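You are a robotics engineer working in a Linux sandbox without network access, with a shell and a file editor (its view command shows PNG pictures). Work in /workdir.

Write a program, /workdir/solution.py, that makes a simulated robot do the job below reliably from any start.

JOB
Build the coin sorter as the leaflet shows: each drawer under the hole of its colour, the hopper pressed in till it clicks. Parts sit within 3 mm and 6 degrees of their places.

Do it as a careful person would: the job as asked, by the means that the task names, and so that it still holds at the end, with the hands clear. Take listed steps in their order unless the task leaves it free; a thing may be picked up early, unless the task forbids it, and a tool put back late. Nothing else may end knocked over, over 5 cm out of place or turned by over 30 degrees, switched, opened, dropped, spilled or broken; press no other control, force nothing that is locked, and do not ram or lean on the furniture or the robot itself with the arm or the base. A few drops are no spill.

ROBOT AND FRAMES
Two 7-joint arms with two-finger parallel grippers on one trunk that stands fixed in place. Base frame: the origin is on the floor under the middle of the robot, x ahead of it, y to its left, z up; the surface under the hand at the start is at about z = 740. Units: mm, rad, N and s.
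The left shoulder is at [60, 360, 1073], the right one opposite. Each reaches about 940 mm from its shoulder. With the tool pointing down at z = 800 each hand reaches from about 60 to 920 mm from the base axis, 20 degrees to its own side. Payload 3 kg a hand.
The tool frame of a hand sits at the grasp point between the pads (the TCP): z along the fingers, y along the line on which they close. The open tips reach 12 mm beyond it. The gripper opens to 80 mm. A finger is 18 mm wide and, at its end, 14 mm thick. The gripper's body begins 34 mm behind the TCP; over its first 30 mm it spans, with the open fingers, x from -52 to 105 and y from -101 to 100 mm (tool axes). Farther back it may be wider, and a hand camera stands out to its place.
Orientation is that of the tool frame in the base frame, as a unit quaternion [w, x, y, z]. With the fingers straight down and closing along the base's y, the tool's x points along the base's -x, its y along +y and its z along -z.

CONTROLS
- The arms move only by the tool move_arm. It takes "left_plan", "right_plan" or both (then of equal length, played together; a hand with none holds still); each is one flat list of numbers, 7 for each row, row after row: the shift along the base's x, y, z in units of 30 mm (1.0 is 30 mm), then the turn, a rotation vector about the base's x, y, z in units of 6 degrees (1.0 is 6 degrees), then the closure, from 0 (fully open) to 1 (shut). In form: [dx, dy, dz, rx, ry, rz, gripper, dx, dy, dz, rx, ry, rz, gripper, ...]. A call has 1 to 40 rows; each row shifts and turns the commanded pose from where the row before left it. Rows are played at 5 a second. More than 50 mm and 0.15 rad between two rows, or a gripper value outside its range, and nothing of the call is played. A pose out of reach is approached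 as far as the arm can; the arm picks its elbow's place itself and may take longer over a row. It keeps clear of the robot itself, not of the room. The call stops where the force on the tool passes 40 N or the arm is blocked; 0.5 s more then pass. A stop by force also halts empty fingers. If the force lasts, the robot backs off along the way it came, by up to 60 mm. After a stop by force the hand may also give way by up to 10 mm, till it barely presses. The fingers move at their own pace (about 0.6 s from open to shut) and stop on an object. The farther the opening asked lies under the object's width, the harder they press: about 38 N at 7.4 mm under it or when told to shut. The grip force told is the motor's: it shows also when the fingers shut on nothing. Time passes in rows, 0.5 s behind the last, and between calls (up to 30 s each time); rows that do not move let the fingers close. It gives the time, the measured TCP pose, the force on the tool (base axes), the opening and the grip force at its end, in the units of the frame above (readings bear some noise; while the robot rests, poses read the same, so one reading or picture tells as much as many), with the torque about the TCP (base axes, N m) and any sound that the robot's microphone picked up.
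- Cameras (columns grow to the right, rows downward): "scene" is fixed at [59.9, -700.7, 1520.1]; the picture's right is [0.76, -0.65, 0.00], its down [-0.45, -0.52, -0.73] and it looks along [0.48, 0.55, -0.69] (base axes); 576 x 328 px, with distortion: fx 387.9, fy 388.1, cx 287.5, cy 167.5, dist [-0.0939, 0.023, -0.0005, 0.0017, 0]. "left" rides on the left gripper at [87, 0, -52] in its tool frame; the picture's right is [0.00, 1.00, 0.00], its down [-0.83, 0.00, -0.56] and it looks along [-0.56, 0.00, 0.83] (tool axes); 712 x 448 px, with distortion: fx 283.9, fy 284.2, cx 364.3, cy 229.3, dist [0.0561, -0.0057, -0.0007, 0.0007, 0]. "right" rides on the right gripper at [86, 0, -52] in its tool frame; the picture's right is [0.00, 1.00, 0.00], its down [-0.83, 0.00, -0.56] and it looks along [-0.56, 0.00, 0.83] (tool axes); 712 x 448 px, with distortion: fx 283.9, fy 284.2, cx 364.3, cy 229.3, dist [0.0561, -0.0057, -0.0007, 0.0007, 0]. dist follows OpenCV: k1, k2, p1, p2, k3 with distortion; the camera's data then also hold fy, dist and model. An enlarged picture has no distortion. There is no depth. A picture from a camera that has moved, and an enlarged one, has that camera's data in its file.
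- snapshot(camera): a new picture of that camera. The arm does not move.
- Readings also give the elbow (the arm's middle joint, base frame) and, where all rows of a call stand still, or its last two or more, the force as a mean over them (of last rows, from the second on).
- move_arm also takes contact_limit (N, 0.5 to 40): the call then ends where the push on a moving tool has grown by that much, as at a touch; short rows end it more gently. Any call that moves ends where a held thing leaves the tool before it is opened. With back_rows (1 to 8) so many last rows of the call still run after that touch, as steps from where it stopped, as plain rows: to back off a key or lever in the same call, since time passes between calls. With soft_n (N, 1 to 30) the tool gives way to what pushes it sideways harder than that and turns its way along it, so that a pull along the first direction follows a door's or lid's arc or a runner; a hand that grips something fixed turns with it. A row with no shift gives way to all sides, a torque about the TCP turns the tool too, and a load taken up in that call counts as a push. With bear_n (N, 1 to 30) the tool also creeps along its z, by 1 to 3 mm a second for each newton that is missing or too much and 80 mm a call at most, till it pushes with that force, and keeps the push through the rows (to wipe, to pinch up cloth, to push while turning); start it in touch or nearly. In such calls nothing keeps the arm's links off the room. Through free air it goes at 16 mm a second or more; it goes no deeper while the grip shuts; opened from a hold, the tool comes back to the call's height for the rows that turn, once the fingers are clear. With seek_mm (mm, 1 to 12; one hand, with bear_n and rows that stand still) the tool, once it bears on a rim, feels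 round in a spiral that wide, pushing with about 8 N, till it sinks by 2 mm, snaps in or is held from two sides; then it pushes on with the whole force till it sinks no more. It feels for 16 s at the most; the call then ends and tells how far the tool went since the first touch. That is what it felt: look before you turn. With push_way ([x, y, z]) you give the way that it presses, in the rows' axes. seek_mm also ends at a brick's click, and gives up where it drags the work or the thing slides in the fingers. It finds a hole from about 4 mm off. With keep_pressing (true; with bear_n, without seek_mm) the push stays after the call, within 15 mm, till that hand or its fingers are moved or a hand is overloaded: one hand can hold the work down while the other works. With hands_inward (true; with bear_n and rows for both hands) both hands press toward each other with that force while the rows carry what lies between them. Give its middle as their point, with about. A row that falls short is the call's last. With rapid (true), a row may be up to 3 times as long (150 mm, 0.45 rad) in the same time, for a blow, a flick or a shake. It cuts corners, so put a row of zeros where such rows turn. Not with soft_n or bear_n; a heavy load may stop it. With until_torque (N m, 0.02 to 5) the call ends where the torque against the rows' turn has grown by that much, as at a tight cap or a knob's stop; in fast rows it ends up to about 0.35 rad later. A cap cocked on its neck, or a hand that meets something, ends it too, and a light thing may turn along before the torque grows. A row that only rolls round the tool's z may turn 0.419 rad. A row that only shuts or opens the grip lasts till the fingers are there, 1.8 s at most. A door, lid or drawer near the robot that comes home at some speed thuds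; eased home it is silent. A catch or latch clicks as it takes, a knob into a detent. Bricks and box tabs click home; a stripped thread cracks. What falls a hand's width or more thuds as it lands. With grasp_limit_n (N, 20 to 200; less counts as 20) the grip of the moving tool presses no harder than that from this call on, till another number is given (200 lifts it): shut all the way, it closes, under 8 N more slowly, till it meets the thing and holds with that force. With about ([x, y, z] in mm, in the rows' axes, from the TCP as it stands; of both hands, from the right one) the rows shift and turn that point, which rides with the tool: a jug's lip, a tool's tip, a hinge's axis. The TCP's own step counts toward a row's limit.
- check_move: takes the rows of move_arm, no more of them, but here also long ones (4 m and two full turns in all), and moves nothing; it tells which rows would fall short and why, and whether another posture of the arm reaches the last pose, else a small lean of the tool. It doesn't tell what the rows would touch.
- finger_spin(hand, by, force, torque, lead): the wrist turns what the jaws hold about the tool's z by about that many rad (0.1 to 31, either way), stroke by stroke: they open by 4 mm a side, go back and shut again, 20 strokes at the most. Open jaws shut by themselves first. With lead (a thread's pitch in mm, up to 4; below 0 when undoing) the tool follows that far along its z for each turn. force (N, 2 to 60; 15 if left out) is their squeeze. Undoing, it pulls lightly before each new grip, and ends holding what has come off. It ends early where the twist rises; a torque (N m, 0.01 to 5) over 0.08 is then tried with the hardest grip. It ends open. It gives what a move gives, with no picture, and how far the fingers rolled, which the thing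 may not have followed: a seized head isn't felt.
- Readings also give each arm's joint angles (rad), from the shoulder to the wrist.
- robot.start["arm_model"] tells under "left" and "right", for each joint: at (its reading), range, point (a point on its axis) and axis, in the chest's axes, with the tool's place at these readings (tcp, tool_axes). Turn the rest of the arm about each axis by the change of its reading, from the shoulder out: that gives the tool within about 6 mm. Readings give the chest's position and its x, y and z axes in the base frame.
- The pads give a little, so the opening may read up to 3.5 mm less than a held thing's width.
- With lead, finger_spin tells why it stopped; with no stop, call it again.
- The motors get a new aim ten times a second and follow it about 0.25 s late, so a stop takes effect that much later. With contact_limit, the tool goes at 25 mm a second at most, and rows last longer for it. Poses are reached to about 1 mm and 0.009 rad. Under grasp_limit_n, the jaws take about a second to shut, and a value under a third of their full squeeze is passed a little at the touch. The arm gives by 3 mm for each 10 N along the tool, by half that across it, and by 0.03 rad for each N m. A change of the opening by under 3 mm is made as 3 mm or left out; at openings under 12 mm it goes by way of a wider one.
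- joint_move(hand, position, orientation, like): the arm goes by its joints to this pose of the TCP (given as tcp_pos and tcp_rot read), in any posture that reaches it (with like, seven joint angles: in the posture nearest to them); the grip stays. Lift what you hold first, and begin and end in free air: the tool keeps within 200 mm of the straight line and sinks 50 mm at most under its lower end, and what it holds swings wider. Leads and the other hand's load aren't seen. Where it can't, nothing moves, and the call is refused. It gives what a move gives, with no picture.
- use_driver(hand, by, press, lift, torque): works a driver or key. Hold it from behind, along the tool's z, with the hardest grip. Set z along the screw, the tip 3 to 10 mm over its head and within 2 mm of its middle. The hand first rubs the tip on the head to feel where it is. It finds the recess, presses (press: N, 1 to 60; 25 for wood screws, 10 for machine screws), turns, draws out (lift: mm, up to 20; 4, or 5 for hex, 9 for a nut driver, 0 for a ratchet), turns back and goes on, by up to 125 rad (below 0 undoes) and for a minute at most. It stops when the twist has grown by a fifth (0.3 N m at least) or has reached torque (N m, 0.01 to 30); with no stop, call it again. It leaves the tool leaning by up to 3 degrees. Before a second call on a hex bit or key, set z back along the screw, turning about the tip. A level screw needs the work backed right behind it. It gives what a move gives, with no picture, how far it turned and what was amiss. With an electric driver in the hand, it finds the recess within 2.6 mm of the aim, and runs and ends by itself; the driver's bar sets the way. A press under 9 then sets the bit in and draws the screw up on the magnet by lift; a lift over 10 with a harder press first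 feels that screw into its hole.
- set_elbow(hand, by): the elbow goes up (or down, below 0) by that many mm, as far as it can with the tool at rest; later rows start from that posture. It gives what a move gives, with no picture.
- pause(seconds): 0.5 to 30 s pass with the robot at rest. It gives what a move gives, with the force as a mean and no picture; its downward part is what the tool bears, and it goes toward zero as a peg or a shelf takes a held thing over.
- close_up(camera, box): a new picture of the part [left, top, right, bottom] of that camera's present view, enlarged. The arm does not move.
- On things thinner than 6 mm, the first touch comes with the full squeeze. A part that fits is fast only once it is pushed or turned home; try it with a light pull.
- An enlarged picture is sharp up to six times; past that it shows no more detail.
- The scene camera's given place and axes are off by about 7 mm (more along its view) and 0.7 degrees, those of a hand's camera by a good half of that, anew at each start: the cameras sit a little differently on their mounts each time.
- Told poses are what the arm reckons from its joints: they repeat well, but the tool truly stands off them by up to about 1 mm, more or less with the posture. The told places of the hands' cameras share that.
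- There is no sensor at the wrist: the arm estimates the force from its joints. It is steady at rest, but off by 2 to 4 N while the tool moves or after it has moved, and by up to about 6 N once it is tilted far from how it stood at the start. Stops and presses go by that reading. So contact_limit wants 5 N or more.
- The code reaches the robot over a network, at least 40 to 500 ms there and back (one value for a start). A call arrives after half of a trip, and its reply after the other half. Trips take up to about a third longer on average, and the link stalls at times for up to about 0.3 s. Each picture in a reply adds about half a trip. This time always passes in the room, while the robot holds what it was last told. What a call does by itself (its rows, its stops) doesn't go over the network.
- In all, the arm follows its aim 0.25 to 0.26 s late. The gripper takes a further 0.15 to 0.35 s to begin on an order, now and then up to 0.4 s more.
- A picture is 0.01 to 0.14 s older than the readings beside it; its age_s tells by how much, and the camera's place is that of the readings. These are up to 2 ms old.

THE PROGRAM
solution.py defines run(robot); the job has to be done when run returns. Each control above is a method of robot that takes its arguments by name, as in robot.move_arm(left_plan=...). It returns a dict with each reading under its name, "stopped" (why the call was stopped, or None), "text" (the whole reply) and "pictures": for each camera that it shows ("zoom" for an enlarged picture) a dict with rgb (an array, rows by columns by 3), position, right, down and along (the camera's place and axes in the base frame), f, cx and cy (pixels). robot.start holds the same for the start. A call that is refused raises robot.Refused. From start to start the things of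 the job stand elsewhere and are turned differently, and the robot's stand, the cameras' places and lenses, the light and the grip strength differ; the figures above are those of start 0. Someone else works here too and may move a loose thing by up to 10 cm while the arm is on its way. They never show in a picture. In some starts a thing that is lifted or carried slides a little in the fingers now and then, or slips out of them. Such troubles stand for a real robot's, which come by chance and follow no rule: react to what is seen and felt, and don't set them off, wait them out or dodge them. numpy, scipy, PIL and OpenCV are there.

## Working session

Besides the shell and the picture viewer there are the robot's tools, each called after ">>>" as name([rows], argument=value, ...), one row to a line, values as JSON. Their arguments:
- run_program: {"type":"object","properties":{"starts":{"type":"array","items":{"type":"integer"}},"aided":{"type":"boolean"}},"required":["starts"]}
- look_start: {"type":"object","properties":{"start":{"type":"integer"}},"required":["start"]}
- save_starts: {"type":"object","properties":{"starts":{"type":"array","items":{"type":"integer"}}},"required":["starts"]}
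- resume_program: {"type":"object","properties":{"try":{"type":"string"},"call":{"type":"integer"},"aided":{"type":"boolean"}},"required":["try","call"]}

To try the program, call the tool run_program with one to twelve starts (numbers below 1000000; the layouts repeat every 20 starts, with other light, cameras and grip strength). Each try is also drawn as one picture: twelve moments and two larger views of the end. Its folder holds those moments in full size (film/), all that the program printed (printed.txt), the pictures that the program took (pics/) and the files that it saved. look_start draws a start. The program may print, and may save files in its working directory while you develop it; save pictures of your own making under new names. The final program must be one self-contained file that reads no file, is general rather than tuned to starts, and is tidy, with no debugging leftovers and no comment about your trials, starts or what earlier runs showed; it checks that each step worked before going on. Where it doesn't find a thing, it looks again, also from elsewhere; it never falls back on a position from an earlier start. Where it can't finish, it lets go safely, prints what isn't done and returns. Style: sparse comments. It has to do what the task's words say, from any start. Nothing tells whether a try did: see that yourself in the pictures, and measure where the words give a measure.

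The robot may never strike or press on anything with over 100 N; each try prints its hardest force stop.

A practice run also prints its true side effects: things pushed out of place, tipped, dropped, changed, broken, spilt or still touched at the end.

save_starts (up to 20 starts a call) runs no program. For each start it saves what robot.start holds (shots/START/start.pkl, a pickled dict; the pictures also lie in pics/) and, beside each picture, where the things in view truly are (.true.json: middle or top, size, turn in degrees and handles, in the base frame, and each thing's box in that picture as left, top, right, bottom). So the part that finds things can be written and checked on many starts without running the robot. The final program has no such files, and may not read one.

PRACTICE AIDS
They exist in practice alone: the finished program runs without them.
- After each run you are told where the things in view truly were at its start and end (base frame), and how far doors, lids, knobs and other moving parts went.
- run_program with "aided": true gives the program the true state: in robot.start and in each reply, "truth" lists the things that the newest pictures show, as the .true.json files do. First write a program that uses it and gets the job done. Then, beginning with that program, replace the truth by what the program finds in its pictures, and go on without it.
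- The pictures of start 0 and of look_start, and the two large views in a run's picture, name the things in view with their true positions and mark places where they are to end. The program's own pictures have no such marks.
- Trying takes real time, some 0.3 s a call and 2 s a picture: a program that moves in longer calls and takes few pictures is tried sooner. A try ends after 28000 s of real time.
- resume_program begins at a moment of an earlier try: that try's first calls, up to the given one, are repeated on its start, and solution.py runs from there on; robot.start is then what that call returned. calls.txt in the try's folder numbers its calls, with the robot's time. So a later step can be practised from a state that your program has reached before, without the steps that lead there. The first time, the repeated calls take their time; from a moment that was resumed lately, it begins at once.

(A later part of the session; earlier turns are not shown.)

```bash
cd /workdir && cat src/70_handle.py src/90_run.py
```

```text
# ---------------------------------------------------------------- taking and laying down

ABOVE = at(z=50)
Pick = namedtuple("Pick", "cost pose grasp snug away out", defaults=(False, None, None))


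def room(boxes, stops, obstacles, step=10):
    return min(clearance(T @ boxes, obstacles, 10) for T in route(stops, step))


def handovers(part, hold, opening, grasps):
    """Picks, in the frame of a hand that holds a part, by which the other hand can take it."""
    holder, picks = hand_boxes(opening), []
    for grasp, twin in itertools.product(grasps, part.twins):
        tool, hand = hold @ twin @ grasp.pose, hand_boxes(grasp.opening)
        if tool[2, 2] < 0.35 and (gap := clearance(tool @ hand, holder, 25)) > 7:
            picks.append(Pick(grasp.cost - gap / 3, hold @ twin, grasp))
    return sorted(picks, key=lambda pick: pick.cost)


class Handler(Finder):

    def picks(self, part, grasps, margin):
        """The ways to take a part from where it is, cheapest first."""
        obstacles, picks = self.obstacles(part), []
        for grasp, twin in itertools.product(grasps, part.twins):
            T = self.poses[part] @ twin
            tool = T @ grasp.pose
            if tool[2, 2] < 0 and (gap := clearance(tool @ hand_boxes(grasp.opening), obstacles, 7)) > margin:
                picks.append(Pick(grasp.cost - gap, T, grasp, gap < 1.5))
        return sorted(picks, key=lambda pick: pick.cost)

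    def with_ways(self, part, pick):
        """The pick with the shifts along which the hand comes in and the part goes out, or None."""
        tool, hand, obstacles = pick.pose @ pick.grasp.pose, hand_boxes(pick.grasp.opening), self.obstacles(part)
        shifts = (ABOVE, at(*tool[:3, 2] * -50), at(*self.case[:3, :3] @ (-35, 0, 35)), at(*self.case[:3, :3] @ (-50, 0, 3)))

        def free(boxes, T, others, shift, least):
            return room(boxes, [T, shift @ T], others, 5) > min(clearance(T @ boxes, others) - 1, least)

        solid = np.vstack([obstacles, pick.pose @ part.boxes])
        away = next((shift for shift in shifts if free(hand, tool, solid, shift, 2)), None)
        out = next((shift for shift in shifts if free(hand, tool, obstacles, shift, 1)
                    and free(part.boxes, pick.pose, obstacles, shift, -1.5)), None)
        return None if away is None or out is None else pick._replace(away=away, out=out)

    def fits(self, arm, part, grasp, way):
        """Whether an arm can bring a part, held by this grasp, through the poses in way."""
        tools = [T @ grasp.pose for T in way]
        return (room(hand_boxes(grasp.width + 12), tools, self.obstacles(part)) > 1.5
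                and bool(arm.postures(tools[0], tools[1:])))

    def choose(self, part, picks, way=(), arms=None):
        """The best arm and pick to take a part and bring it through the poses in way, or None."""
        if way:
            obstacles, ranked = self.obstacles(part), []
            for pick in picks:
                hand = pick.grasp.pose @ hand_boxes(pick.grasp.width + 12)
                if clearance(way[-1] @ hand, obstacles, 3) > 1.5 and (gap := room(hand, way, obstacles)) > 1.5:
                    ranked.append(pick._replace(cost=pick.cost + norm(delta(pick.pose, way[0])[1]) / 200 - min(gap, 5)))
                if len(ranked) == 60:
                    break
            picks = sorted(ranked, key=lambda pick: pick.cost)
        for pick in filter(None, (self.with_ways(part, pick) for pick in picks[:40])):
            tool = pick.pose @ pick.grasp.pose
            for arm in arms or self.arms_for(tool[:3, 3]):
                if arm.postures(pick.away @ tool, [tool, pick.out @ tool]) and (not way or self.fits(arm, part, pick.grasp, way)):
                    return arm, pick
        return None

    def grip(self, arm, part, pick):
        """Close the fingers on a part; False if it was not where it had been seen."""
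        grasp, self.poses[part] = pick.grasp, pick.pose
        arm.set_width(grasp.opening)
        self.travel(arm, pick.away @ pick.pose @ grasp.pose, [pick.pose @ grasp.pose])
        if not self.recheck(arm, part, 4.0):
            return False
        tool = self.poses[part] @ grasp.pose
        arm.settle(pick.away @ tool, 0.6, 0.4)
        if arm.creep(tool, 25) and not pick.snug:
            arm.settle(tool, 0.5, 0.3)
        if near(arm.pose, tool, 2.5, 2) and self.recheck(arm, part, 2.5):
            error = inv(arm.pose) @ self.poses[part] @ grasp.pose
            if abs(error[1, 3]) > 0.8:
                arm.move(arm.pose @ at(y=error[1, 3]), 20)
            if pick.snug:
                arm.move(arm.pose @ at(z=1.5), 10)
            arm.set_width(0)
            if max(grasp.width - 3.7, 0.8 * grasp.width - 1.2) < arm.width < grasp.width + 1.3:
                in_plane = twist(error[:3, 3] * (1, 0, 1), delta(np.eye(4), error)[1] * (0, 1, 0))
                arm.held, arm.hold, arm.grasp, arm.drift = part, in_plane @ inv(grasp.pose), grasp, np.eye(4)
                del self.poses[part]
                return True
            arm.set_width(grasp.opening)
        arm.move(pick.away @ arm.pose, 60)
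        return False

    def take(self, part, arm, pick):
        self.park(self.other(arm))
        if not self.grip(arm, part, pick):
            return False
        out = pick.out @ arm.pose
        arm.move(at(*pick.out[:3, 3] * 0.45) @ arm.pose, 40)
        arm.move(out)
        return True

    def meeting(self, giver, pick):
        """Where above the mat the giver's tool should be for a handover, or None."""
        taker, relative, options = self.other(giver), pick.pose @ pick.grasp.pose, []
        across = Rotation.align_vectors([(0, -giver.side, 0)], [(0, 0, 1) - relative[:3, 2]])[0].as_rotvec(degrees=True)
        for pitch, yaw, height in itertools.product(range(0, 360, 30), (0, 25, -25), (150, 220)):
            T = at(*put(self.case, (-130, 0, height))) @ rz(yaw) @ ry(pitch) @ twist((0, 0, 0), across)
            if max(T[2, 2], (T @ relative)[2, 2], -T[0, 2] - 0.3, -(T @ relative)[0, 2] - 0.3) < 0.15:
                options.append((height / 60 + abs(yaw) / 50, T))
        best, obstacles = (np.inf, None), self.obstacles()
        for cost, T in options:
            mine, theirs = giver.postures(T, [T @ at(z=-70)]), taker.postures(T @ relative @ at(z=-80), [T @ relative])
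            if mine and theirs and cost + mine[0][0] + theirs[0][0] < best[0]:
                if all(self.arm_is_clear(arm, found[0][1][None], obstacles, 30) for arm, found in ((giver, mine), (taker, theirs))):
                    best = cost + mine[0][0] + theirs[0][0], T
        return best[1]

    def hand_over(self, giver, picks):
        """Pass the held part to the other hand by one of the picks; False if none can be used."""
        part, taker = giver.held, self.other(giver)
        for pick in itertools.islice(picks, 6):
            T, twin = self.meeting(giver, pick), inv(giver.hold) @ pick.pose
            if T is None:
                continue
            self.park(taker)
            self.travel(giver, T, [T @ at(z=-70)])
            giver.drift = np.eye(4)
            self.gauge_hold(giver)
            pose = giver.held_pose() @ twin
            try:
                taken = self.grip(taker, part, pick._replace(pose=pose, away=at(*(pose @ pick.grasp.pose)[:3, 2] * -80)))
            finally:
                self.poses.pop(part, None)
            if taken:
                giver.held = None
                giver.set_width(giver.grasp.opening)
                giver.move(giver.pose @ at(z=-70), 80)
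                self.park(giver)
                return True
            giver.rest()
        return False

    def gauge_hold(self, arm):
        view = arm.look(corners(arm.held_pose() @ arm.held.boxes))
        if arm.held in LOOSE or arm.grasp.width > 10:
            self.find_hold(arm, [view], 2.0)

    def any_pick(self, part, way):
        """An arm and a pick that get a part into a hand at all, if possible ready for one handover."""
        picks = [pick._replace(cost=pick.cost + 3 * (not handovers(part, inv(pick.grasp.pose), pick.grasp.opening, part.grasps)))
                 for pick in self.picks(part, all_grasps(part), 0.2)[:150]]
        arms = sorted(self.arms_for(self.poses[part][:3, 3]),
                      key=lambda arm: not any(self.fits(self.other(arm), part, grasp, way) for grasp in part.grasps[:4]))
        return self.choose(part, sorted(picks, key=lambda pick: pick.cost), arms=arms)

    def regrasp(self, arm, way):
        """Pass the held part from hand to hand until one holds it so that it can go this way."""
        part = arm.held
        for _ in range(3):
            taker = self.other(arm)
            good = [grasp for grasp in part.grasps if self.fits(taker, part, grasp, way)]
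            if self.hand_over(arm, handovers(part, arm.hold, arm.grasp.opening, good)):
                return taker
            onward = (pick for pick in handovers(part, arm.hold, arm.grasp.opening, all_grasps(part))
                      if handovers(part, inv(pick.grasp.pose), pick.grasp.opening, part.grasps))
            if not self.hand_over(arm, onward):
                break
            arm = taker
        raise Trouble(f"the {part.name} could not be taken the right way round")

    def let_go(self, arm):
        part = arm.held
        self.poses[part], arm.held = arm.held_pose(), None
        arm.set_width(arm.grasp.width + 12)
        arm.move(at(z=60) @ arm.pose, 60)

    def free_spots(self, part):
        """Poses on the mat, nearest first, where a part lies clear and can be taken up again."""
        reserved = self.case @ box((-150, 0), (-115, 115), (MAT, 100))
        obstacles = np.vstack([self.things(part), self.case @ BOARD[2:]])
        here = inv(self.case) @ self.poses.get(part, self.case)
        places = sorted(grid(range(-185, -40, 24), range(-336, 337, 24), MAT + part.foot), key=lambda p: norm(p - here[:3, 3]))
        for place in places:
            for turn in part.turns:
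                T = self.case @ at(*place) @ rz(turn)
                on_mat = np.abs(put(inv(self.case @ BOARD[0]), corners(T @ part.boxes))[:, :2]).max() < 1
                hand = T @ part.grasps[0].pose @ hand_boxes(part.grasps[0].opening)
                if on_mat and clearance(T @ part.boxes, np.vstack([obstacles, [reserved]])) > 14 and clearance(hand, obstacles) > 8:
                    yield T

    def lay_down(self, arm, T):
        self.travel(arm, ABOVE @ T @ inv(arm.hold), [T @ inv(arm.hold)])
        arm.drift = np.eye(4)
        with suppress(Trouble):
            self.gauge_hold(arm)
        arm.move(at(z=25) @ T @ inv(arm.hold), 60)
        arm.creep(T @ inv(arm.hold))
        self.let_go(arm)

    def restage(self, part):
        """Lay a loose part down afresh, upright and in nobody's way; False if one hand cannot."""
        picks = self.picks(part, all_grasps(part), 2.0)
        for T in itertools.islice(self.free_spots(part), 0, 48, 4):
            if plan := self.choose(part, picks, [ABOVE @ T, T]):
                if self.take(part, *plan):
                    self.lay_down(plan[0], T)
                return True
        return False

    def drags(self, part):
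        """Tool poses and shifts by which shut fingertips can draw a part onto open mat, best first."""
        T, obstacles, hand, options = self.poses[part], self.obstacles(part), hand_boxes(0), []
        upright = np.vstack([self.things(part), self.case @ BOARD[2:]])
        middle, least = put(T, part.points.mean(0)), min(clearance(T @ part.boxes, obstacles), 0) - 2
        shifts = [at(*self.case[:3, :3] @ put(rz(turn), (length, 0, 0))) for turn in range(0, 360, 30) for length in (45, 85)]
        shifts = [shift for shift in shifts if room(part.boxes, [T, shift @ T], obstacles) > least
                  and np.abs(put(inv(self.case @ BOARD[0]), put(shift, middle))[:2]).max() < 0.85]
        shifts.sort(key=lambda shift: -sum(clearance(np.array([at(*p) @ box(*[(-1, 1)] * 3)]), upright, 70)
                                           for p in corners(shift @ T @ part.boxes[:1])))
        points = put(T, np.vstack([points for points, _, _ in part.sites]))
        for rank, shift in enumerate(shifts[:3]):
            for point, yaw, tilt in itertools.product(points, range(0, 360, 30), (0, 30, 45, 56)):
                tool = at(*point) @ at(z=2) @ rz(yaw) @ ry(tilt) @ DOWN @ at(9 * (tilt > 0), 0, -12)
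                if clearance(tool @ hand, obstacles, 3) > 2 and room(hand, [at(z=40) @ tool, tool, shift @ tool], obstacles) > 2:
                    aside = norm(np.cross(point - middle, shift[:3, 3])) / norm(shift[:3, 3])
                    options.append((8 * rank + aside + norm(point - middle) / 4 + tilt / 10 + abs(yaw - 180) / 60, tool, shift))
        return [option[1:] for option in sorted(options, key=lambda option: option[0])]

    def rake(self, part):
        """Draw a part out of a corner where it cannot be gripped."""
        for tool, shift in self.drags(part)[:20]:
            for arm in self.arms_for(tool[:3, 3]):
                if arm.postures(at(z=40) @ tool, [tool, shift @ tool]):
                    self.park(self.other(arm))
                    arm.set_width(0)
                    self.travel(arm, at(z=40) @ tool, [tool, shift @ tool])
                    arm.creep(at(z=-4) @ tool, 20, 5.0)
                    arm.rows(shift[:3, 3], np.zeros(3), 22, bear_n=5, push_way=[0, 0, -1])
                    arm.move(ABOVE @ arm.pose, 60)
                    return self.lose(part, shift @ self.poses[part])
        raise Trouble(f"the {part.name} cannot be got at")

    def unload(self, arm):
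        """Put down what a hand holds: in its holder, on a free spot, or else on what is below it."""
        part = arm.held
        for T in itertools.islice(self.free_spots(part), 0, 48, 4) if part in LOOSE else [self.case @ part.stored]:
            if self.fits(arm, part, arm.grasp._replace(pose=inv(arm.hold)), [ABOVE @ T, T]):
                with suppress(Trouble):
                    return self.lay_down(arm, T)
        arm.creep(at(z=self.case[2, 3] + MAT - corners(arm.pose @ arm.bulk())[:, 2].min()) @ arm.pose, 25)
        self.let_go(arm)


def run(robot):
    builder = Builder(robot)
    try:
        builder.prepare()
        for part in ORDER:
            builder.install(builder.next_drawer() if part in DRAWERS else part)
    except (Trouble, Slipped, robot.Refused) as reason:
        rest = ", ".join(part.name for part in ORDER if part not in builder.seated)
        print(f"Stopped, because {reason}. Not in place: {rest}.")
    for step in (builder.empty_hands, lambda: builder.park(builder.left), lambda: builder.park(builder.right)):
        with suppress(Trouble, Slipped, robot.Refused):
            step()
```

```bash
cd /workdir && cat src/80_build.py dev/plan.py dev/t3.py mk
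```

```text
# ---------------------------------------------------------------- building

FROM_FRONT = ((22, 48), (0, 48), (22, 38), (0, 34))
BIASES = np.array(((0, 0, 0), (0, 0, 0), (0, 0.7, 0), (0, -0.7, 0), (-0.7, 0, 0), (0.7, 0, 0)))
Watch = namedtuple("Watch", "arm frame backdrop")


class Builder(Handler):

    def anchor(self, view, landmark, hiders, follow=False):
        """Set a view's camera pose by where it shows the landmark; with follow, keep track of a pushed board."""
        slack = (2, 2, 2, 0.15, 0.15, 0.4)
        T, score = fit(landmark, self.case, [view], hiders, 3.5, slack)
        if score < 0.8:
            guesses = spread(self.case, self.case, x=(24, 2), y=(24, 2), c=(4, 1))
            pushed = search(landmark, guesses, [view], hiders, 2.0, slack=slack)
            T, score = pushed if pushed[1] > score + 0.05 else (T, score)
        if score < 0.5:
            raise Trouble("the case is not where it was")
        move, turn = delta(self.case, T)
        if follow and (norm(move[:2]) > 3 or abs(turn[2]) > 0.8):
            shift = nudged(self.case, move * (1, 1, 0), turn * (0, 0, 1)) @ inv(self.case)
            self.case, self.poses = shift @ self.case, {part: shift @ pose for part, pose in self.poses.items()}
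        view.place(self.case @ inv(T) @ view.pose)

    def gauge(self, arm, watch, doubt):
        """Measure the hand against the case, then the part in the hand, as far as these are in view."""
        part, hand = arm.held, arm.pose @ hand_boxes(arm.width)
        landmark, boxes = part.landmark, arm.held_pose() @ part.boxes
        hiders = np.vstack([self.things(LID)[len(CASE.boxes):], boxes])
        views = [arm.look(np.r_[corners(boxes), put(self.case, landmark.points)])]
        if len(views[0].visible_edges(landmark, self.case, hiders)[0]) > 40:
            self.anchor(views[0], landmark, hiders, follow=True)
            arm.drift = views[0].pose @ inv(views[0].told @ arm.mount)
        views[0].place(arm.drift @ views[0].told @ arm.mount)
        if watch:
            views.insert(0, watch.arm.look(frame=watch.frame))
            views[0].hands = np.vstack([views[0].hands, hand])
            self.anchor(views[0], landmark, hiders)
            views[0].rgb -= watch.backdrop
        if len(views[0].visible_edges(part, arm.held_pose(), self.things())[0]) > 30:
            self.find_hold(arm, views, doubt)

    def aim(self, arm, shift):
        """The tool pose that holds the part this far from its seat."""
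        return inv(arm.drift) @ self.case @ at(*shift) @ arm.held.seat @ inv(arm.hold)

    def is_home(self, part, T):
        move, turn = delta(part.seat, inv(self.case) @ T)
        return norm(move) < part.play and norm(turn[:2] if part.round else turn) < 3

    def way_in(self, part):
        return [self.case @ at(*shift) @ part.seat for shift in (*part.stations, *part.run_in)]

    def post(self, arm):
        """Put the free hand where its camera will see the held part go in, and note what is behind."""
        part, watcher, first = arm.held, self.other(arm), self.way_in(arm.held)[0]
        busy = np.vstack([NOTHING, *(arm.body(q) for _, q in arm.postures(first @ inv(arm.hold))[:1])])
        for distance, (yaw, slant) in itertools.product((300, 350, 400), part.watch):
            T = aimed(put(at(z=-12) @ first, part.points.mean(0)), distance, -yaw * watcher.side, slant)
            if all(clearance(watcher.body(q), busy) > 25 for _, q in watcher.postures(T)[:1]):
                with suppress(Trouble):
                    self.travel(watcher, T)
                    frame = watcher.frame(np.r_[corners(first @ part.boxes), put(self.case, CASE.points)])
                    return Watch(watcher, frame, watcher.look(frame=frame).rgb)
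        self.park(watcher)
        return None

    def carry(self, arm):
        """Bring the held part to the front of the case, low over the mat, where a fall does least harm."""
        part, obstacles = arm.held, self.obstacles()
        tools = [T @ inv(arm.hold) for T in self.way_in(part)]
        here, there = (put(inv(self.case), corners(T @ arm.hold @ part.boxes)) for T in (arm.pose, tools[0]))
        forward, lowered = there[:, 0].mean() - here[:, 0].mean(), min(0, MAT + 45 - there[:, 2].min())
        if norm((here - there).mean(0)[:2]) < 100:
            return
        stops = [(at(*self.case[:3, 0] * forward) @ arm.pose, ())] if forward < -40 else []
        for stop, then in [*stops, (at(z=lowered) @ tools[0], tools)]:
            for T in (at(z=rise) @ stop for rise in (0, 20, 40, 70)):
                if clearance(T @ arm.bulk(), obstacles) > 15:
                    with suppress(Trouble):
                        self.travel(arm, T, then)
                    break

    def line_up(self, arm, watch):
        """Bring the part to its first station; False if it has slid so that it cannot go in."""
        part, way = arm.held, self.way_in(arm.held)
        for _ in range(5):
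            if not near(arm.pose, self.aim(arm, part.stations[0]), 8, 5):
                if not self.fits(arm, part, arm.grasp._replace(pose=inv(arm.hold)), way):
                    return False
                self.carry(arm)
                self.travel(arm, self.aim(arm, part.stations[0]), [T @ inv(arm.hold) for T in way[1:]])
            arm.settle(self.aim(arm, part.stations[0]), 1.0, 0.5)
            self.gauge(arm, watch, 3.0)
            if near(arm.pose, self.aim(arm, part.stations[0]), 3, 1.5):
                arm.settle(self.aim(arm, part.stations[0]))
                return True
        raise Trouble(f"the {part.name} cannot be lined up")

    def slide_in(self, arm, watch, bias):
        """One go from the first station to the seat; True if the part got there."""
        part = arm.held
        for shift in part.stations[1:]:
            arrived = arm.creep(self.aim(arm, shift), 25)
            self.gauge(arm, watch, 0.05)
            if not arrived or not near(arm.pose, self.aim(arm, shift), 6, 4):
                return False
            arm.settle(self.aim(arm, shift))
        if bias.any():
            arm.settle(self.aim(arm, part.stations[-1] + bias))
        for shift in part.run_in:
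            if not arm.creep(self.aim(arm, shift + bias)):
                break
        self.gauge(arm, watch, 0.05)
        return self.is_home(part, arm.held_pose())

    def insert(self, arm):
        """Put the held part in its seat and let go; False if it has to be taken anew."""
        part = arm.held
        arm.sounds.clear()
        watch = self.post(arm)
        for bias in BIASES:
            if not self.line_up(arm, watch):
                return False
            start = arm.pose
            if self.slide_in(arm, watch, bias):
                self.let_go(arm)
                return True
            out = self.case[:3, np.abs(part.stations[-1]).argmax()]
            arm.move(at(*out * (out @ (start - arm.pose)[:3, 3])) @ arm.pose, 35)
            arm.move(start, 60)
        raise Trouble(f"the {part.name} does not go in")

    def inspect(self, arm, part):
        """Whether a part shows in its seat."""
        self.park(self.other(arm))
        views = []
        for side in (-arm.side, arm.side):
            seat = self.case @ part.seat
            views.append(self.view_from(arm, put(self.case, (0, 0, 55)), 250, [(yaw * side, slant) for yaw, slant in FROM_FRONT],
                                        corners(np.vstack([seat @ part.boxes, self.case @ CASE.boxes]))))
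            self.anchor(views[-1], CASE, np.vstack([self.things(part)[len(CASE.boxes):], seat @ part.boxes]), follow=True)
            seat = self.case @ part.seat
            T, score = fit(part, seat, views, self.things(part, PANE), 3.0, (1, 1, 1, 1, 1, 1), contrast=part.contrast)
            if score > 0.6 and self.is_home(part, T):
                self.poses[part] = seat
                return True
        self.lose(part, seat)
        return False

    def in_the_way(self, part):
        """A loose part that lies where this one or the hand must pass."""
        bulk = np.vstack([part.boxes, part.grasps[0].pose @ hand_boxes(part.grasps[0].width + 12)])
        for other in self.lying():
            if other is not part and room(bulk, self.way_in(part), self.poses[other] @ other.boxes) < 3:
                return other
        return None

    def direct(self, part):
        """An arm and a pick that bring a part from where it is straight to its seat, or None."""
        return None if self.in_the_way(part) else self.choose(part, self.picks(part, part.grasps, 2.5), self.way_in(part))

    def fetch(self, part):
        """The arm that holds a part so that it can go in; None if the part is found in its seat."""
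        for attempt in range(10):
            if other := self.in_the_way(part):
                self.locate(other)
                if self.in_the_way(part) is other and not self.restage(other):
                    self.rake(other)
                continue
            if attempt > 1 or not self.is_stored(part):
                self.locate(part)
            if self.is_home(part, self.poses[part]):
                return None
            if plan := self.direct(part):
                if self.take(part, *plan):
                    return plan[0]
            elif part not in LOOSE or not self.restage(part):
                plan = self.any_pick(part, self.way_in(part))
                if plan is None:
                    self.rake(part)
                elif self.take(part, *plan):
                    return self.regrasp(plan[0], self.way_in(part))
        raise Trouble(f"the {part.name} could not be taken")

    def press(self, arm):
        """Push the hopper down by its rim, harder and harder, till it clicks."""
        rim = inv(arm.drift) @ self.case @ HOPPER.seat @ at(z=16) @ HOPPER.grasps[0].pose
        rim = min((rim, rim @ rz(180)), key=lambda T: norm(delta(arm.pose, T)[1]))
        arm.set_width(38)
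        self.travel(arm, at(z=12) @ rim)
        arm.settle(at(z=8) @ rim)
        free = arm.force[2]
        arm.creep(at(z=1.5) @ rim)
        while not arm.clicked() and arm.force[2] - free < 30 and arm.pose[2, 3] > rim[2, 3] - 4:
            if not arm.rows(np.array((0, 0, -0.9)), np.zeros(3), 2):
                break
        arm.move(ABOVE @ rim, 40)
        return arm.clicked()

    def mount(self, part):
        arm = self.fetch(part)
        for _ in range(3):
            if arm is None or self.insert(arm):
                break
            arm = self.regrasp(arm, self.way_in(part))
        else:
            raise Trouble(f"the {part.name} keeps sliding in the hand")
        arm = arm or self.left
        if part is HOPPER and not self.press(arm):
            raise Trouble("the hopper does not click")
        if not self.inspect(arm, part):
            raise Trouble(f"the {part.name} is not in its seat")

    def empty_hands(self):
        for arm in (self.left, self.right):
            if arm.held:
                try:
                    arm.rest()
                    self.unload(arm)
                except Slipped:
                    self.lose(arm.held, arm.held_pose())
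                    arm.held = None
                    arm.move(at(z=40) @ arm.pose, 60)

    def install(self, part):
        """Put one part in, beginning anew after each mishap."""
        for _ in range(7):
            try:
                self.mount(part)
                return self.seated.append(part)
            except (Trouble, Slipped) as mishap:
                reason = str(mishap)
                self.empty_hands()
        raise Trouble(reason)

    def next_drawer(self):
        """The drawer that is nearest to the case among those that can go straight in."""
        rest = [drawer for drawer in DRAWERS if drawer not in self.seated]
        known = sorted((drawer for drawer in rest if drawer in self.poses), key=lambda d: -(inv(self.case) @ self.poses[d])[0, 3])
        return next((drawer for drawer in known if self.direct(drawer)), (known or rest)[0])
exec(open('/workdir/dev/lib.py').read())
for run in sys.argv[1:]:
    c=mock(cell(run,'prepared')); print(run, c.case[:2,3].round(0))
    for a in (c.left,c.right): c.park(a)
    for part in ORDER:
        part=c.next_drawer() if part in DRAWERS else part; c.trail.clear()
        try: c.mount(part); c.seated.append(part)
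        except Trouble as e: print('TROUBLE',e); break
        t=[x for i,x in enumerate(c.trail) if not i or x!=c.trail[i-1]]
        print('  ',part.name,' '.join(t[2:] if t and t[0]=='~' else t))
def run(robot):
    global CELL
    rng = np.random.default_rng(int(robot.start['pictures']['scene']['rgb'].sum()))
    order = ORDER
    PATH.clear(); INJECT.clear(); INJECT.update({name: rng.uniform(*span) for name, span in globals().get('DROPS', {}).items()})
    try:
        c = CELL = restored(robot, Builder)
        for part in order[len(c.seated):globals().get('UPTO', 9)]:
            part = c.next_drawer() if part in DRAWERS else part
            c.install(part); checkpoint(c, part.name)
        c.park(c.left); c.park(c.right); print(_t(c.left), 'DONE')
    except Exception:
        print(traceback.format_exc()[-900:]); _say(traceback.format_exc()[-200:])
        for a in (c.left, c.right): a.held = None; a.look()
    finally:
        save_log()
#!/bin/bash
cd /workdir; cat src/*.py dev/wrap.py "$@" > solution.py; python3 -c "import runpy; runpy.run_path('solution.py')"
```

```bash
cd /workdir && cat src/30_vision.py src/60_find.py
```

```text
# ---------------------------------------------------------------- seeing

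class View:
    """An undistorted picture with the pose of its camera."""

    def __init__(self, picture, mount=np.eye(4), hands=NOTHING, gain=1.0):
        self.rgb = (picture["rgb"] * gain).astype(np.float32)
        self.f, self.centre = picture["f"], np.array([picture["cx"], picture["cy"]])
        self.size = np.array(self.rgb.shape[1::-1])
        self.told = at(*picture["position"])
        axes = np.array([picture["right"], picture["down"], picture["along"]]).T
        self.told[:3, :3] = Rotation.from_matrix(axes).as_matrix()
        self.hands = hands
        self.place(self.told @ mount)

    def place(self, pose):
        self.pose, self.eye, self.axes = pose, pose[:3, 3], pose[:3, :3]

    def project(self, points):
        p = (points - self.eye) @ self.axes
        depth = np.maximum(p[..., 2], 1.0)
        return self.centre + self.f * p[..., :2] / depth[..., None], depth

    def on_level(self, pixels, z):
        rays = (pixels - self.centre) / self.f @ self.axes[:, :2].T + self.axes[:, 2]
        return self.eye + rays * (z - self.eye[2]) / np.minimum(rays[..., 2:], -1e-3)

    def covered(self, boxes):
        mask = np.zeros(self.rgb.shape[:2], np.uint8)
        for b in boxes:
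            pixels, depth = self.project(put(b, CUBE))
            if depth.min() > 5:
                cv2.fillConvexPoly(mask, cv2.convexHull(pixels.round().astype(np.int32)), 1)
        return cv2.dilate(mask, None) > 0

    def under(self, image, points, poses):
        """The image's values at the points of a shape, for each of many poses."""
        pixels = self.project(points @ poses[:, :3, :3].swapaxes(1, 2) + poses[:, None, :3, 3])[0]
        pixels = pixels.round().astype(int).clip(0, self.size - 1)
        return image[pixels[..., 1], pixels[..., 0]]

    def inside(self, pixels, border=4):
        return ((pixels > border) & (pixels < self.size - border)).all(-1)

    def sample(self, image, pixels):
        pixels = pixels.astype(np.float32)
        return cv2.remap(image, pixels[..., 0], pixels[..., 1], cv2.INTER_LINEAR, borderMode=cv2.BORDER_REPLICATE)

    def visible_edges(self, shape, T, others):
        """Indices and image normals of the shape's edge points that this view shows."""
        points = put(T, shape.points)
        pixels, depth = self.project(points)
        way = self.project(points + shape.ways @ T[:3, :3].T)[0] - pixels
        length = norm(way, axis=1)
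        i = np.nonzero(self.inside(pixels) & (length > 0.25 * self.f / depth))[0]
        i = i[in_sight(points[i], self.eye, np.vstack([T @ shape.boxes, others]))]
        i = i[in_sight(points[i], self.eye, self.hands, skin=-1.0)]
        return i, way[i, ::-1] * (-1, 1) / length[i, None]

    def edge_candidates(self, pixels, normals, reach, length=3.0):
        """Offsets and strengths of the three best edges across each point, averaged along the edge."""
        step = max(0.5, reach / 14)
        image = cv2.GaussianBlur(self.rgb, (0, 0), max(0.8, step))
        offsets = np.arange(-np.ceil(reach / step) - 2, np.ceil(reach / step) + 3) * step
        grid = pixels[:, None] + offsets[:, None] * normals[:, None]
        along = normals[:, None, ::-1] * (-1, 1)
        profile = np.mean([self.sample(image, grid + k * along) for k in np.linspace(-length, length, 7)], 0)
        slope = norm(profile[:, 2:] - profile[:, :-2], axis=2)
        a, b, c = slope[:, :-2], slope[:, 1:-1], slope[:, 2:]
        peaks = np.where((b >= a) & (b > c), b, 0)
        places = offsets[2:-2] + step * (0.5 * (a - c) / np.minimum(a - 2 * b + c, -1e-6)).clip(-1, 1)
        best = np.argsort(-peaks, axis=1)[:, :3]
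        return np.take_along_axis(places, best, 1), np.take_along_axis(peaks, best, 1)


def fit(shape, T, views, others=NOTHING, reach=3.0, slack=(20, 20, 20, 20, 20, 20), axes=np.eye(4), contrast=10.0):
    """Pull a shape onto the edges in the views; slack (in axes) says how far it may go.

    Returns the pose and the share of its visible edge points that lie on an edge.
    """
    start, pivot = T, shape.points.mean(0)
    stiff = np.kron(np.eye(2), axes[:3, :3].T) / np.array(slack, float)[:, None]
    stiff = stiff.T @ stiff
    reaches = [reach * 0.55 ** k for k in range(8) if reach * 0.55 ** k > 0.7] + [0.6, 0.6]
    for mm in reaches:
        found = []
        for view in views:
            i, normals = view.visible_edges(shape, T, others)
            if len(i):
                pixels, depth = view.project(put(T, shape.points[i]))
                scale = view.f / np.median(depth)
                span = max(2.0, mm * scale)
                offsets, strength = view.edge_candidates(pixels, normals, span, max(3.0, 2 * scale))
                trust = (strength / contrast - 0.15).clip(0, 1) * (1 + strength / contrast) ** 0.15
                found.append((view, i, normals, (pixels * normals).sum(1)[:, None] + offsets, trust, span, scale))
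        if sum(len(f[1]) for f in found) < 12:
            return start, 0.0
        for soften in (1.0, 0.7, 0.5, 0.35, 0.25):
            middle = put(T, pivot)
            moved = np.r_[middle - put(start, pivot), delta(start, T)[1]]
            H, g, hits = stiff.copy(), stiff @ moved, []
            for view, i, normals, places, trust, span, scale in found:
                points = put(T, shape.points[i])
                pixels, depth = view.project(points)
                errors = (pixels * normals).sum(1)[:, None] - places
                weights = trust / (1 + (errors / max(0.8, soften * span)) ** 2) ** 2
                pick = np.arange(len(i)), weights.argmax(1)
                pull = np.c_[view.f * normals, -((pixels - view.centre) * normals).sum(1)] @ view.axes.T
                pull /= depth[:, None]
                J = np.c_[pull, np.radians(np.cross(points - middle, pull))]
                w = weights[pick] / (0.5 + (0.3 * scale) ** 2)
                H, g = H + J.T @ (J * w[:, None]), g + J.T @ (w * errors[pick])
                hits.append((trust * (np.abs(errors) < max(0.9, 0.35 * scale))).max(1).clip(0, 0.5) * 2)
            step = -np.linalg.solve(H, g)
            T = nudged(T, step[:3], step[3:], middle)
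    return T, np.concatenate(hits).mean()


def best_guesses(shape, guesses, view, others=NOTHING, blur=1.0, count=3, contrast=10.0):
    """The few distinct poses among many whose edges lie best on those of the view."""
    i, normals = view.visible_edges(shape, guesses[len(guesses) // 2], others)
    if len(i) < 12:
        return [guesses[len(guesses) // 2]]
    keep = slice(None, None, len(i) // 160 + 1)
    points, normals = shape.points[i[keep]], normals[keep]
    scale = view.f / view.project(guesses[0][:3, 3])[1]
    image = cv2.GaussianBlur(view.rgb, (0, 0), 1.0)
    gx, gy = cv2.Sobel(image, -1, 1, 0) / 8, cv2.Sobel(image, -1, 0, 1) / 8
    bins = np.round(np.arctan2(normals[:, 1], normals[:, 0]) * 12 / np.pi).astype(int) % 12
    pixels = view.project(points @ guesses[:, :3, :3].swapaxes(1, 2) + guesses[:, None, :3, 3])[0]
    pixels = pixels.round().astype(int).clip(0, view.size - 1)
    score = np.zeros(len(guesses))
    for k in set(bins):
        c, s = np.cos(k * np.pi / 12), np.sin(k * np.pi / 12)
        edge = ((norm(gx * c + gy * s, axis=2) - norm(gy * c - gx * s, axis=2)) / contrast).clip(0, 1)
        edge = cv2.GaussianBlur(edge.astype(np.float32), (0, 0), max(0.8, 0.6 * blur * scale))
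        score += edge[pixels[:, bins == k, 1], pixels[:, bins == k, 0]].sum(1)
    return distinct(guesses, score, count, 2.5 * blur, 3 * blur)


def spread(T, axes, **ranges):
    """Poses around T: a grid of (limit, step) along x, y, z and about a, b, c of a frame."""
    grids = [np.arange(-ranges[k][0], ranges[k][0] + 1e-6, ranges[k][1]) if k in ranges else [0.0] for k in "xyzabc"]
    grid = np.array(list(itertools.product(*grids)))
    moves = np.tile(np.eye(4), (len(grid), 1, 1))
    moves[:, :3, 3] = grid[:, :3]
    moves[:, :3, :3] = Rotation.from_rotvec(grid[:, 3:], degrees=True).as_matrix()
    return axes @ moves @ inv(axes) @ T


def search(shape, guesses, views, others=NOTHING, blur=1.0, contrast=10.0, **options):
    starts = best_guesses(shape, guesses, views[0], others, blur, contrast=contrast)
    return max((fit(shape, T, views, others, 2 * blur, contrast=contrast, **options) for T in starts),
               key=lambda result: result[1])


def tints(rgb):
    """Masks of the kit's colours in a white-balanced picture; pale is paler than usual for its hue."""
    h, s, v = cv2.split(cv2.cvtColor(cv2.GaussianBlur(rgb, (0, 0), 0.7) / 255, cv2.COLOR_RGB2HSV))
    usual = np.full_like(s, 0.3)
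    for low, high in ((10, 60), (120, 185), (195, 240)):
        ground = (h > low) & (h < high)
        usual[ground] = np.median(np.r_[s[ground & (s > 0.2)], 0.3])
    return {"pale": ((0.91 - cv2.medianBlur(s / usual, 5)) / 0.24).clip(0, 1),
            "green": (h > 80) & (h < 135) & (s > 0.33),
            "yellow": (h > 39) & (h < 66) & (s > 0.54),
            "red": ((h < 12) | (h > 335)) & (s > 0.4),
            "orange": (h > 13) & (h < 36) & (s > 0.6),
            "card": (h > 26) & (h < 55) & (s > 0.22) & (s < 0.58) & (v > 0.25),
            "grey": (s < 0.13) & (v > 0.22)}


def paint_maps(view, hiders):
    """For each colour +1 where it is, -1 where it is not and 0 where the view is blocked."""
    free = np.float32(~view.covered(np.vstack([hiders, view.hands])))
    free[[0, -1]] = free[:, [0, -1]] = 0
    maps = {colour: cv2.GaussianBlur(mask * np.float32(2) - 1, (0, 0), 1.0) * free
            for colour, mask in tints(view.rgb).items()}
    return {**maps, "free": free}


def paint_score(part, poses, view, maps):
    score = sum(weight * view.under(maps[colour], points, poses).mean(1) for points, colour, weight in part.paint)
    return score / sum(abs(weight) for _, _, weight in part.paint)


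def distinct(poses, scores, count, mm, degrees):
    chosen = []
    for k in np.argsort(-scores)[:400]:
        if len(chosen) < count and not any(near(poses[k], T, mm, degrees) for T in chosen):
            chosen.append(poses[k])
    return chosen


def detect(part, view, maps, case, hiders):
    """The pose in which a loose part best explains the view, and how well it does."""
    points, colour, _ = part.paint[0]
    places = put(case, grid(range(-280, 150, 5), range(-480, 481, 5), MAT + part.lying))
    pixels = view.project(places + (0, 0, points[0, 2]))[0]
    span = round(50 * view.f / (view.eye[2] - places[0, 2]))
    plenty = cv2.blur(maps[colour].clip(0), (span, span))
    places = places[view.inside(pixels) & (view.sample(plenty, pixels[None])[0] > 0.2)]
    if not len(places):
        return None, 0.0
    turns = [0] if part.round else range(0, 360, 8)
    poses = np.repeat([rz(turn) for turn in turns], len(places), 0)
    poses[:, :3, 3] = np.tile(places, (len(turns), 1))
    results = []
    for T in distinct(poses, paint_score(part, poses, view, maps), 4, 15, 30):
        around = spread(T, T, x=(6, 1.5), y=(6, 1.5), c=(6, 2))
        T = around[paint_score(part, around, view, maps).argmax()]
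        if paint_score(part, T[None], view, maps)[0] > 0.3:
            T, score = search(part, spread(T, T @ at(z=10), x=(3, 1.5), y=(4.5, 1.5), z=(8, 4), a=(16, 8), b=(10, 5)),
                              [view], hiders, 1.5, slack=(10, 10, 5, 6, 6, 6))
            results.append((T, (score + paint_score(part, T[None], view, maps)[0]) / 2))
    return max(results, key=lambda result: result[1], default=(None, 0.0))


def silhouettes(part, views, maps, places, count=8):
    """Poses of any tilt, near the places, whose outline best covers the part's colour in all views."""
    rng = np.random.default_rng(0)
    volumes = np.abs(np.linalg.det(part.boxes))
    picked = part.boxes[rng.choice(len(volumes), 160, p=volumes / volumes.sum())]
    points = (picked[:, :3, :3] @ rng.uniform(-1, 1, (160, 3, 1)))[..., 0] + picked[:, :3, 3]
    middle, breadth = points.mean(0), inv(np.cov(points.T))
    breadth /= np.linalg.eigvalsh(breadth).max()

    def merit(poses):
        total = 0
        for view, image in zip(views, maps):
            sight = ((view.eye - poses[:, None, :3, 3]) @ poses[:, :3, :3])[:, 0]
            area = np.sqrt(((sight @ breadth) * sight).sum(1)) / norm(sight, axis=1)
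            total = total + area * view.under(image, points - middle, poses).mean(1)
        lowest = (poses[:, 2, :3] @ (points - middle).T).min(1) + poses[:, 2, 3]
        return total / len(views) - np.abs(lowest - lowest.clip(places[:, 2].min() - 7, places[:, 2].max())) / 50

    plenty = sum(view.under(cv2.blur(image, (21, 21)), places, np.eye(4)[None])[0] for view, image in zip(views, maps))
    poses = np.tile(np.eye(4), (12000, 1, 1))
    poses[:, :3, 3] = rng.choice(places[np.argsort(-plenty)[:400]], len(poses))
    poses[:, :3, :3] = Rotation.from_quat(rng.normal(size=(len(poses), 4))).as_matrix()
    poses = np.array(distinct(poses, merit(poses), 48, 20, 30))
    for stride in np.geomspace(10, 1, 20):
        tries = np.repeat(poses, 40, 0)
        steps = rng.normal(0, stride, (len(tries), 6)) * (np.arange(len(tries)) % 40 > 0)[:, None]
        tries[:, :3, 3] += 0.7 * steps[:, :3]
        tries[:, :3, :3] = Rotation.from_rotvec(steps[:, 3:], degrees=True).as_matrix() @ tries[:, :3, :3]
        poses = tries[merit(tries).reshape(-1, 40).argmax(1) + 40 * np.arange(len(poses))]
    return [T @ at(*-middle) for T in distinct(poses, merit(poses), count, 6, 10)]


def upright_guesses(part, T, views, others):
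    """Poses of a sheet that stands in the slot of pose T, but raised, slid or turned in its plane."""
    middle = T @ at(*part.points.mean(0))
    view = max(views, key=lambda view: abs(put(inv(middle), view.eye)[1]))
    return [best_guesses(part, spread(middle @ at(z=12) @ ry(turn) @ inv(middle) @ T, middle @ at(z=12),
                                      x=(16, 2), z=(16, 2), b=(10, 2)), view, others, 2.0, 1, part.contrast)[0]
            for turn in range(0, 360, 20)]


def find_dots(view, level):
    """A rough pose of the case from the three coloured dots on its apron."""
    spots, masks = [], tints(view.rgb)
    for colour in BAYS:
        _, _, stats, centres = cv2.connectedComponentsWithStats(masks[colour].astype(np.uint8))
        places = [view.on_level(c, level) for c in centres[1:]]
        spots.append([p for p, area in zip(places, stats[1:, 4]) if 50 < area * (norm(p - view.eye) / view.f) ** 2 < 400])
    for green, yellow, red in itertools.product(*spots):
        row = green - red
        if abs(norm(row) - 2 * BAYS["green"]) < 9 and norm(green + red - 2 * yellow) < 8:
            yield at(*(green + red) / 2) @ rz(np.degrees(np.arctan2(-row[0], row[1]))) @ at(-DOTS_X)


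# ---------------------------------------------------------------- finding the parts

FROM_ABOVE = ((0, 5), (0, 18), (30, 18), (-30, 18), (0, 30))
FROM_ASIDE = ((0, 38), (40, 38), (-40, 38), (90, 34), (-90, 34), (0, 24))
ALL_ROUND = ((0, 8), (30, 38), (-30, 38), (0, 42), (80, 30), (-80, 30), (0, 24))


class Finder(Cell):

    def __init__(self, robot):
        super().__init__(robot)
        self.seated, self.lost = [], {}

    def prepare(self):
        for arm in (self.right, self.left):
            self.calibrate(arm)
            for part in (TALL, SHORT, PANE):
                self.poses[part] = self.case @ part.stored
            for y in (-230, 0) if arm is self.right else (250,):
                self.scan(self.view_from(arm, put(self.case, (-110, y, 0)), 300, FROM_ABOVE))

    def scan(self, view):
        """Check the loose parts against a wide view, and look in it for those not known."""
        held = (self.left.held, self.right.held)
        loose = [part for part in LOOSE if part not in self.seated and part not in held]
        hiders = self.things(*loose)
        maps = paint_maps(view, hiders)
        for part in loose:
            if part in self.poses:
                T = self.poses[part]
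                shown = view.under(maps["free"], part.points, T[None])[0] * in_sight(put(T, part.points), view.eye, self.things(part))
                if shown.mean() < 0.75 or paint_score(part, T[None], view, maps)[0] > 0.35:
                    continue
                del self.poses[part]
            T, score = detect(part, view, maps, self.case, hiders)
            if score > 0.72:
                self.poses[part] = T

    def lying(self):
        return [part for part in LOOSE if part in self.poses and part not in self.seated]

    def arms_for(self, point):
        return (self.left, self.right) if put(inv(self.case), point)[1] > 20 else (self.right, self.left)

    def free_camera(self, point):
        """The arm that looks at a point, with the other one out of the way."""
        arm = self.arms_for(point)[0]
        self.park(self.other(arm))
        return arm

    def measure(self, part):
        """Measure a part that lies upright on the mat, from two sides; False if it is not there."""
        T = self.poses[part]
        middle = put(T, part.points.mean(0))
        arm = self.free_camera(middle)
        self.scan(self.view_from(arm, middle, 250, FROM_ABOVE))
        if part not in self.poses or not near(T, self.poses[part], 25, 180):
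            return False
        T = self.poses[part]
        around = corners(T @ part.boxes)
        views = [arm.look(around), self.view_from(arm, middle, 230, FROM_ASIDE, around)]
        guesses = spread(T, T @ at(z=15), x=(3, 1.5), y=(3, 1.5), z=(12, 4), a=(12, 6), b=(12, 6))
        self.poses[part], score = search(part, guesses, views, self.obstacles(part), 2.0, slack=(10,) * 6)
        if score < 0.7:
            self.lose(part, T)
        return part in self.poses

    def evidence(self, part, view):
        """+1 where a view shows the part's colour, -1 where the part cannot be, little where it cannot tell."""
        others = {other: T @ other.boxes for other, T in self.poses.items() if other is not part}
        alike = [boxes for other, boxes in others.items() if other.colour == part.colour]
        small = [self.case @ BOARD[2:], *[boxes for other, boxes in others.items() if other is not LID and other.opaque]]
        if part is LID:
            alike = [self.case @ CASE.boxes, self.case @ BOARD[2:]]
        image = paint_maps(view, NOTHING)[part.colour]
        patches = cv2.connectedComponents(np.uint8(image >= 0))[1]
        ground = view.on_level(np.indices(view.size).T, self.case[2, 3] + MAT)
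        leaflet = (put(inv(self.case), ground)[..., 0] > 115) & (patches == patches[0, 0]) & ~view.covered(self.case @ CASE.boxes)
        unsure = np.where(image > 0, leaflet | view.covered(np.vstack([NOTHING, *alike])), view.covered(np.vstack(small)))
        return np.where(unsure, -0.1, image)

    def make_out(self, part, views, spot):
        """The pose, however it has fallen, in which a part best explains the views, and how well it does."""
        board, results = self.case @ BOARD, []
        others = np.vstack([self.things(part, PANE), board[2:]])
        places = grid(range(-160, 161, 8), range(-160, 161, 8), *np.arange(MAT, RIM + 30, 12)) + (*spot[:2], self.case[2, 3])
        places = places[(np.abs(put(inv(board[0]), places)[:, :2]) < (1.3, 1.15)).all(1)]
        maps = [self.evidence(part, view) for view in views]
        middle = at(*np.mean([part.points.min(0), part.points.max(0)], 0))
        guesses = [T @ middle @ flip @ inv(middle) for T in silhouettes(part, views, maps, places)
                   for flip in (np.eye(4), rx(180), ry(180), rz(180))]
        for slot in () if part in LOOSE else (self.case @ part.stored, self.case @ part.seat):
            guesses += upright_guesses(part, slot, views, others) if norm((slot[:3, 3] - spot)[:2]) < 130 else []
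        for guess in guesses + ([self.poses[part]] if part in self.poses else []):
            T, score = fit(part, guess, views, others, 7.0, contrast=min(part.contrast, 7.0))
            edges = sum(len(view.visible_edges(part, T, others)[0]) for view in views)
            sunk = clearance(T @ part.boxes, np.vstack([self.case @ CASE.boxes[1:], board[:2]])) < -4
            floats = clearance(T @ part.boxes, self.obstacles(part)) > 12
            on_board = (np.abs(put(inv(board[0]) @ T, middle[:3, 3])[:2]) < (1.3, 1.15)).all()
            if on_board and not sunk and not floats and edges > 0.4 * len(part.points):
                results.append((edges * (score - 0.5), T, score))
        return max(results, key=lambda result: result[0], default=(0, None, 0.0))[1:]

    def trace(self, part, spot):
        """Look from three sides for a part that lies any way up near a spot; True if it was found."""
        for turn in (0, 12, -12):
            arm, views, others = self.free_camera(spot), [], self.things(part, PANE)
            ways = [(yaw + turn, slant) for yaw, slant in ALL_ROUND]
            ways.sort(key=lambda way: in_sight(spot + CUBE * (30, 30, 9), (aimed(spot, 260, *way) @ LENS)[:3, 3], others).mean() < 0.5)
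            for way in ways:
                with suppress(Trouble):
                    views += [self.view_from(arm, spot, 260, [way], spot + (65 if turn else 95) * CUBE)] if len(views) < 3 else []
            T, score = self.make_out(part, views, spot) if len(views) > 1 else (None, 0.0)
            if score < 0.3:
                break
            spot, aim = put(T, part.points.mean(0)), spot
            if score > 0.7 and norm(spot - aim) < 70:
                self.poses[part] = T
                return True
        return False

    def hunt(self, part):
        """Look over the whole board, from several sides, until the part shows; True if it is measured as well."""
        spots = sorted(put(self.case, grid((-110, 20), (0, -250, 250), 0)),
                       key=lambda spot: norm(spot - self.lost.get(part, spot)))
        for directions, spot in itertools.product((FROM_ABOVE, FROM_ASIDE), spots) if part in LOOSE else ():
            with suppress(Trouble):
                self.scan(self.view_from(self.free_camera(spot), spot, 320, directions))
            if part in self.poses:
                return False
        if any(self.trace(part, spot) for spot in spots):
            return True
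        raise Trouble(f"the {part.name} is not in sight")

    def lose(self, part, T):
        """The part is no longer where it was; it is first looked for below pose T."""
        self.poses.pop(part, None)
        self.lost[part] = put(T, part.points.mean(0))
        self.lost[part][2] = min(self.lost[part][2], self.case[2, 3] + (RIM if LID in self.seated else 25))

    def locate(self, part):
        for _ in range(5):
            T = self.poses.get(part)
            if part in LOOSE and T is not None and T[2, 2] > 0.85 and T[2, 3] < self.case[2, 3] + 15:
                if self.measure(part):
                    return
                continue
            spot = self.lost.get(part) if T is None else put(T, part.points.mean(0))
            if spot is not None and self.trace(part, spot) or self.is_stored(part):
                return
            self.poses.pop(part, None)
            if self.hunt(part):
                return
        raise Trouble(f"the {part.name} could not be measured")

    def is_stored(self, part):
        return part.stored is not None and part in self.poses and near(self.poses[part], self.case @ part.stored, 8, 4)

    def recheck(self, arm, part, reach):
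        """Look at a part once more from the hand that is about to take it."""
        T, other = self.poses[part], self.other(arm)
        shape, turn = (part.stand, 0.5) if self.is_stored(part) else (part, 0.01 if part.round else 2)
        view = arm.look(put(T, shape.points))
        view.hands = np.vstack([view.hands, other.pose @ hand_boxes(other.width)])
        guesses = spread(T, T, x=(reach, reach / 5), y=(reach, reach / 5))
        T, score = search(shape, guesses, [view], self.things(part), 0.8, part.contrast,
                          slack=(2, 2, 0.7, 0.3, 0.3, turn), axes=T)
        if score < 0.6 or not near(T, self.poses[part], reach + 2, 4):
            return False
        self.poses[part] = T
        return True

    def find_hold(self, arm, views, doubt):
        """Measure the part in the hand, where it can only slide in the plane of the pads."""
        part, tool, others = arm.held, arm.drift @ arm.pose, self.things()
        pads = np.array([tool @ box((-9, 9), (-arm.width / 2 - 1, arm.width / 2 + 1), (-8, 12))])

        def shown(T):
            return sum(len(view.visible_edges(part, T, others)[0]) for view in views)

        T, score = fit(part, tool @ arm.hold, views, others, min(2.0, 3 * doubt),
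                       (doubt, 0.03, doubt, 0.02, doubt, 0.02), tool, part.contrast)
        expected = shown(T)
        for reach, turns, enough, lead in ((9, (0,), 0.95, 0.08), (33, range(-84, 85, 14), 0.68, 0.15)):
            bar = max(0.62, score + lead)
            for turn in turns if score < enough else ():
                guesses = spread(tool @ ry(turn) @ arm.hold, tool, x=(reach, 1.5), z=(reach, 1.5), b=(8, 2))
                slid, merit = search(part, guesses, views, others, 1.5, part.contrast,
                                     slack=(3, 0.03, 3, 0.02, 3, 0.02), axes=tool)
                merit *= min(1, shown(slid) / (0.7 * expected + 1))
                if merit > bar and clearance(slid @ part.boxes, pads) < 0 and clearance(slid @ part.boxes[:1], others) > -2:
                    T, score, bar = slid, merit, merit
        if score < 0.45:
            raise Trouble(f"the {part.name} cannot be made out in the hand")
        arm.hold = inv(tool) @ T
        return score
```

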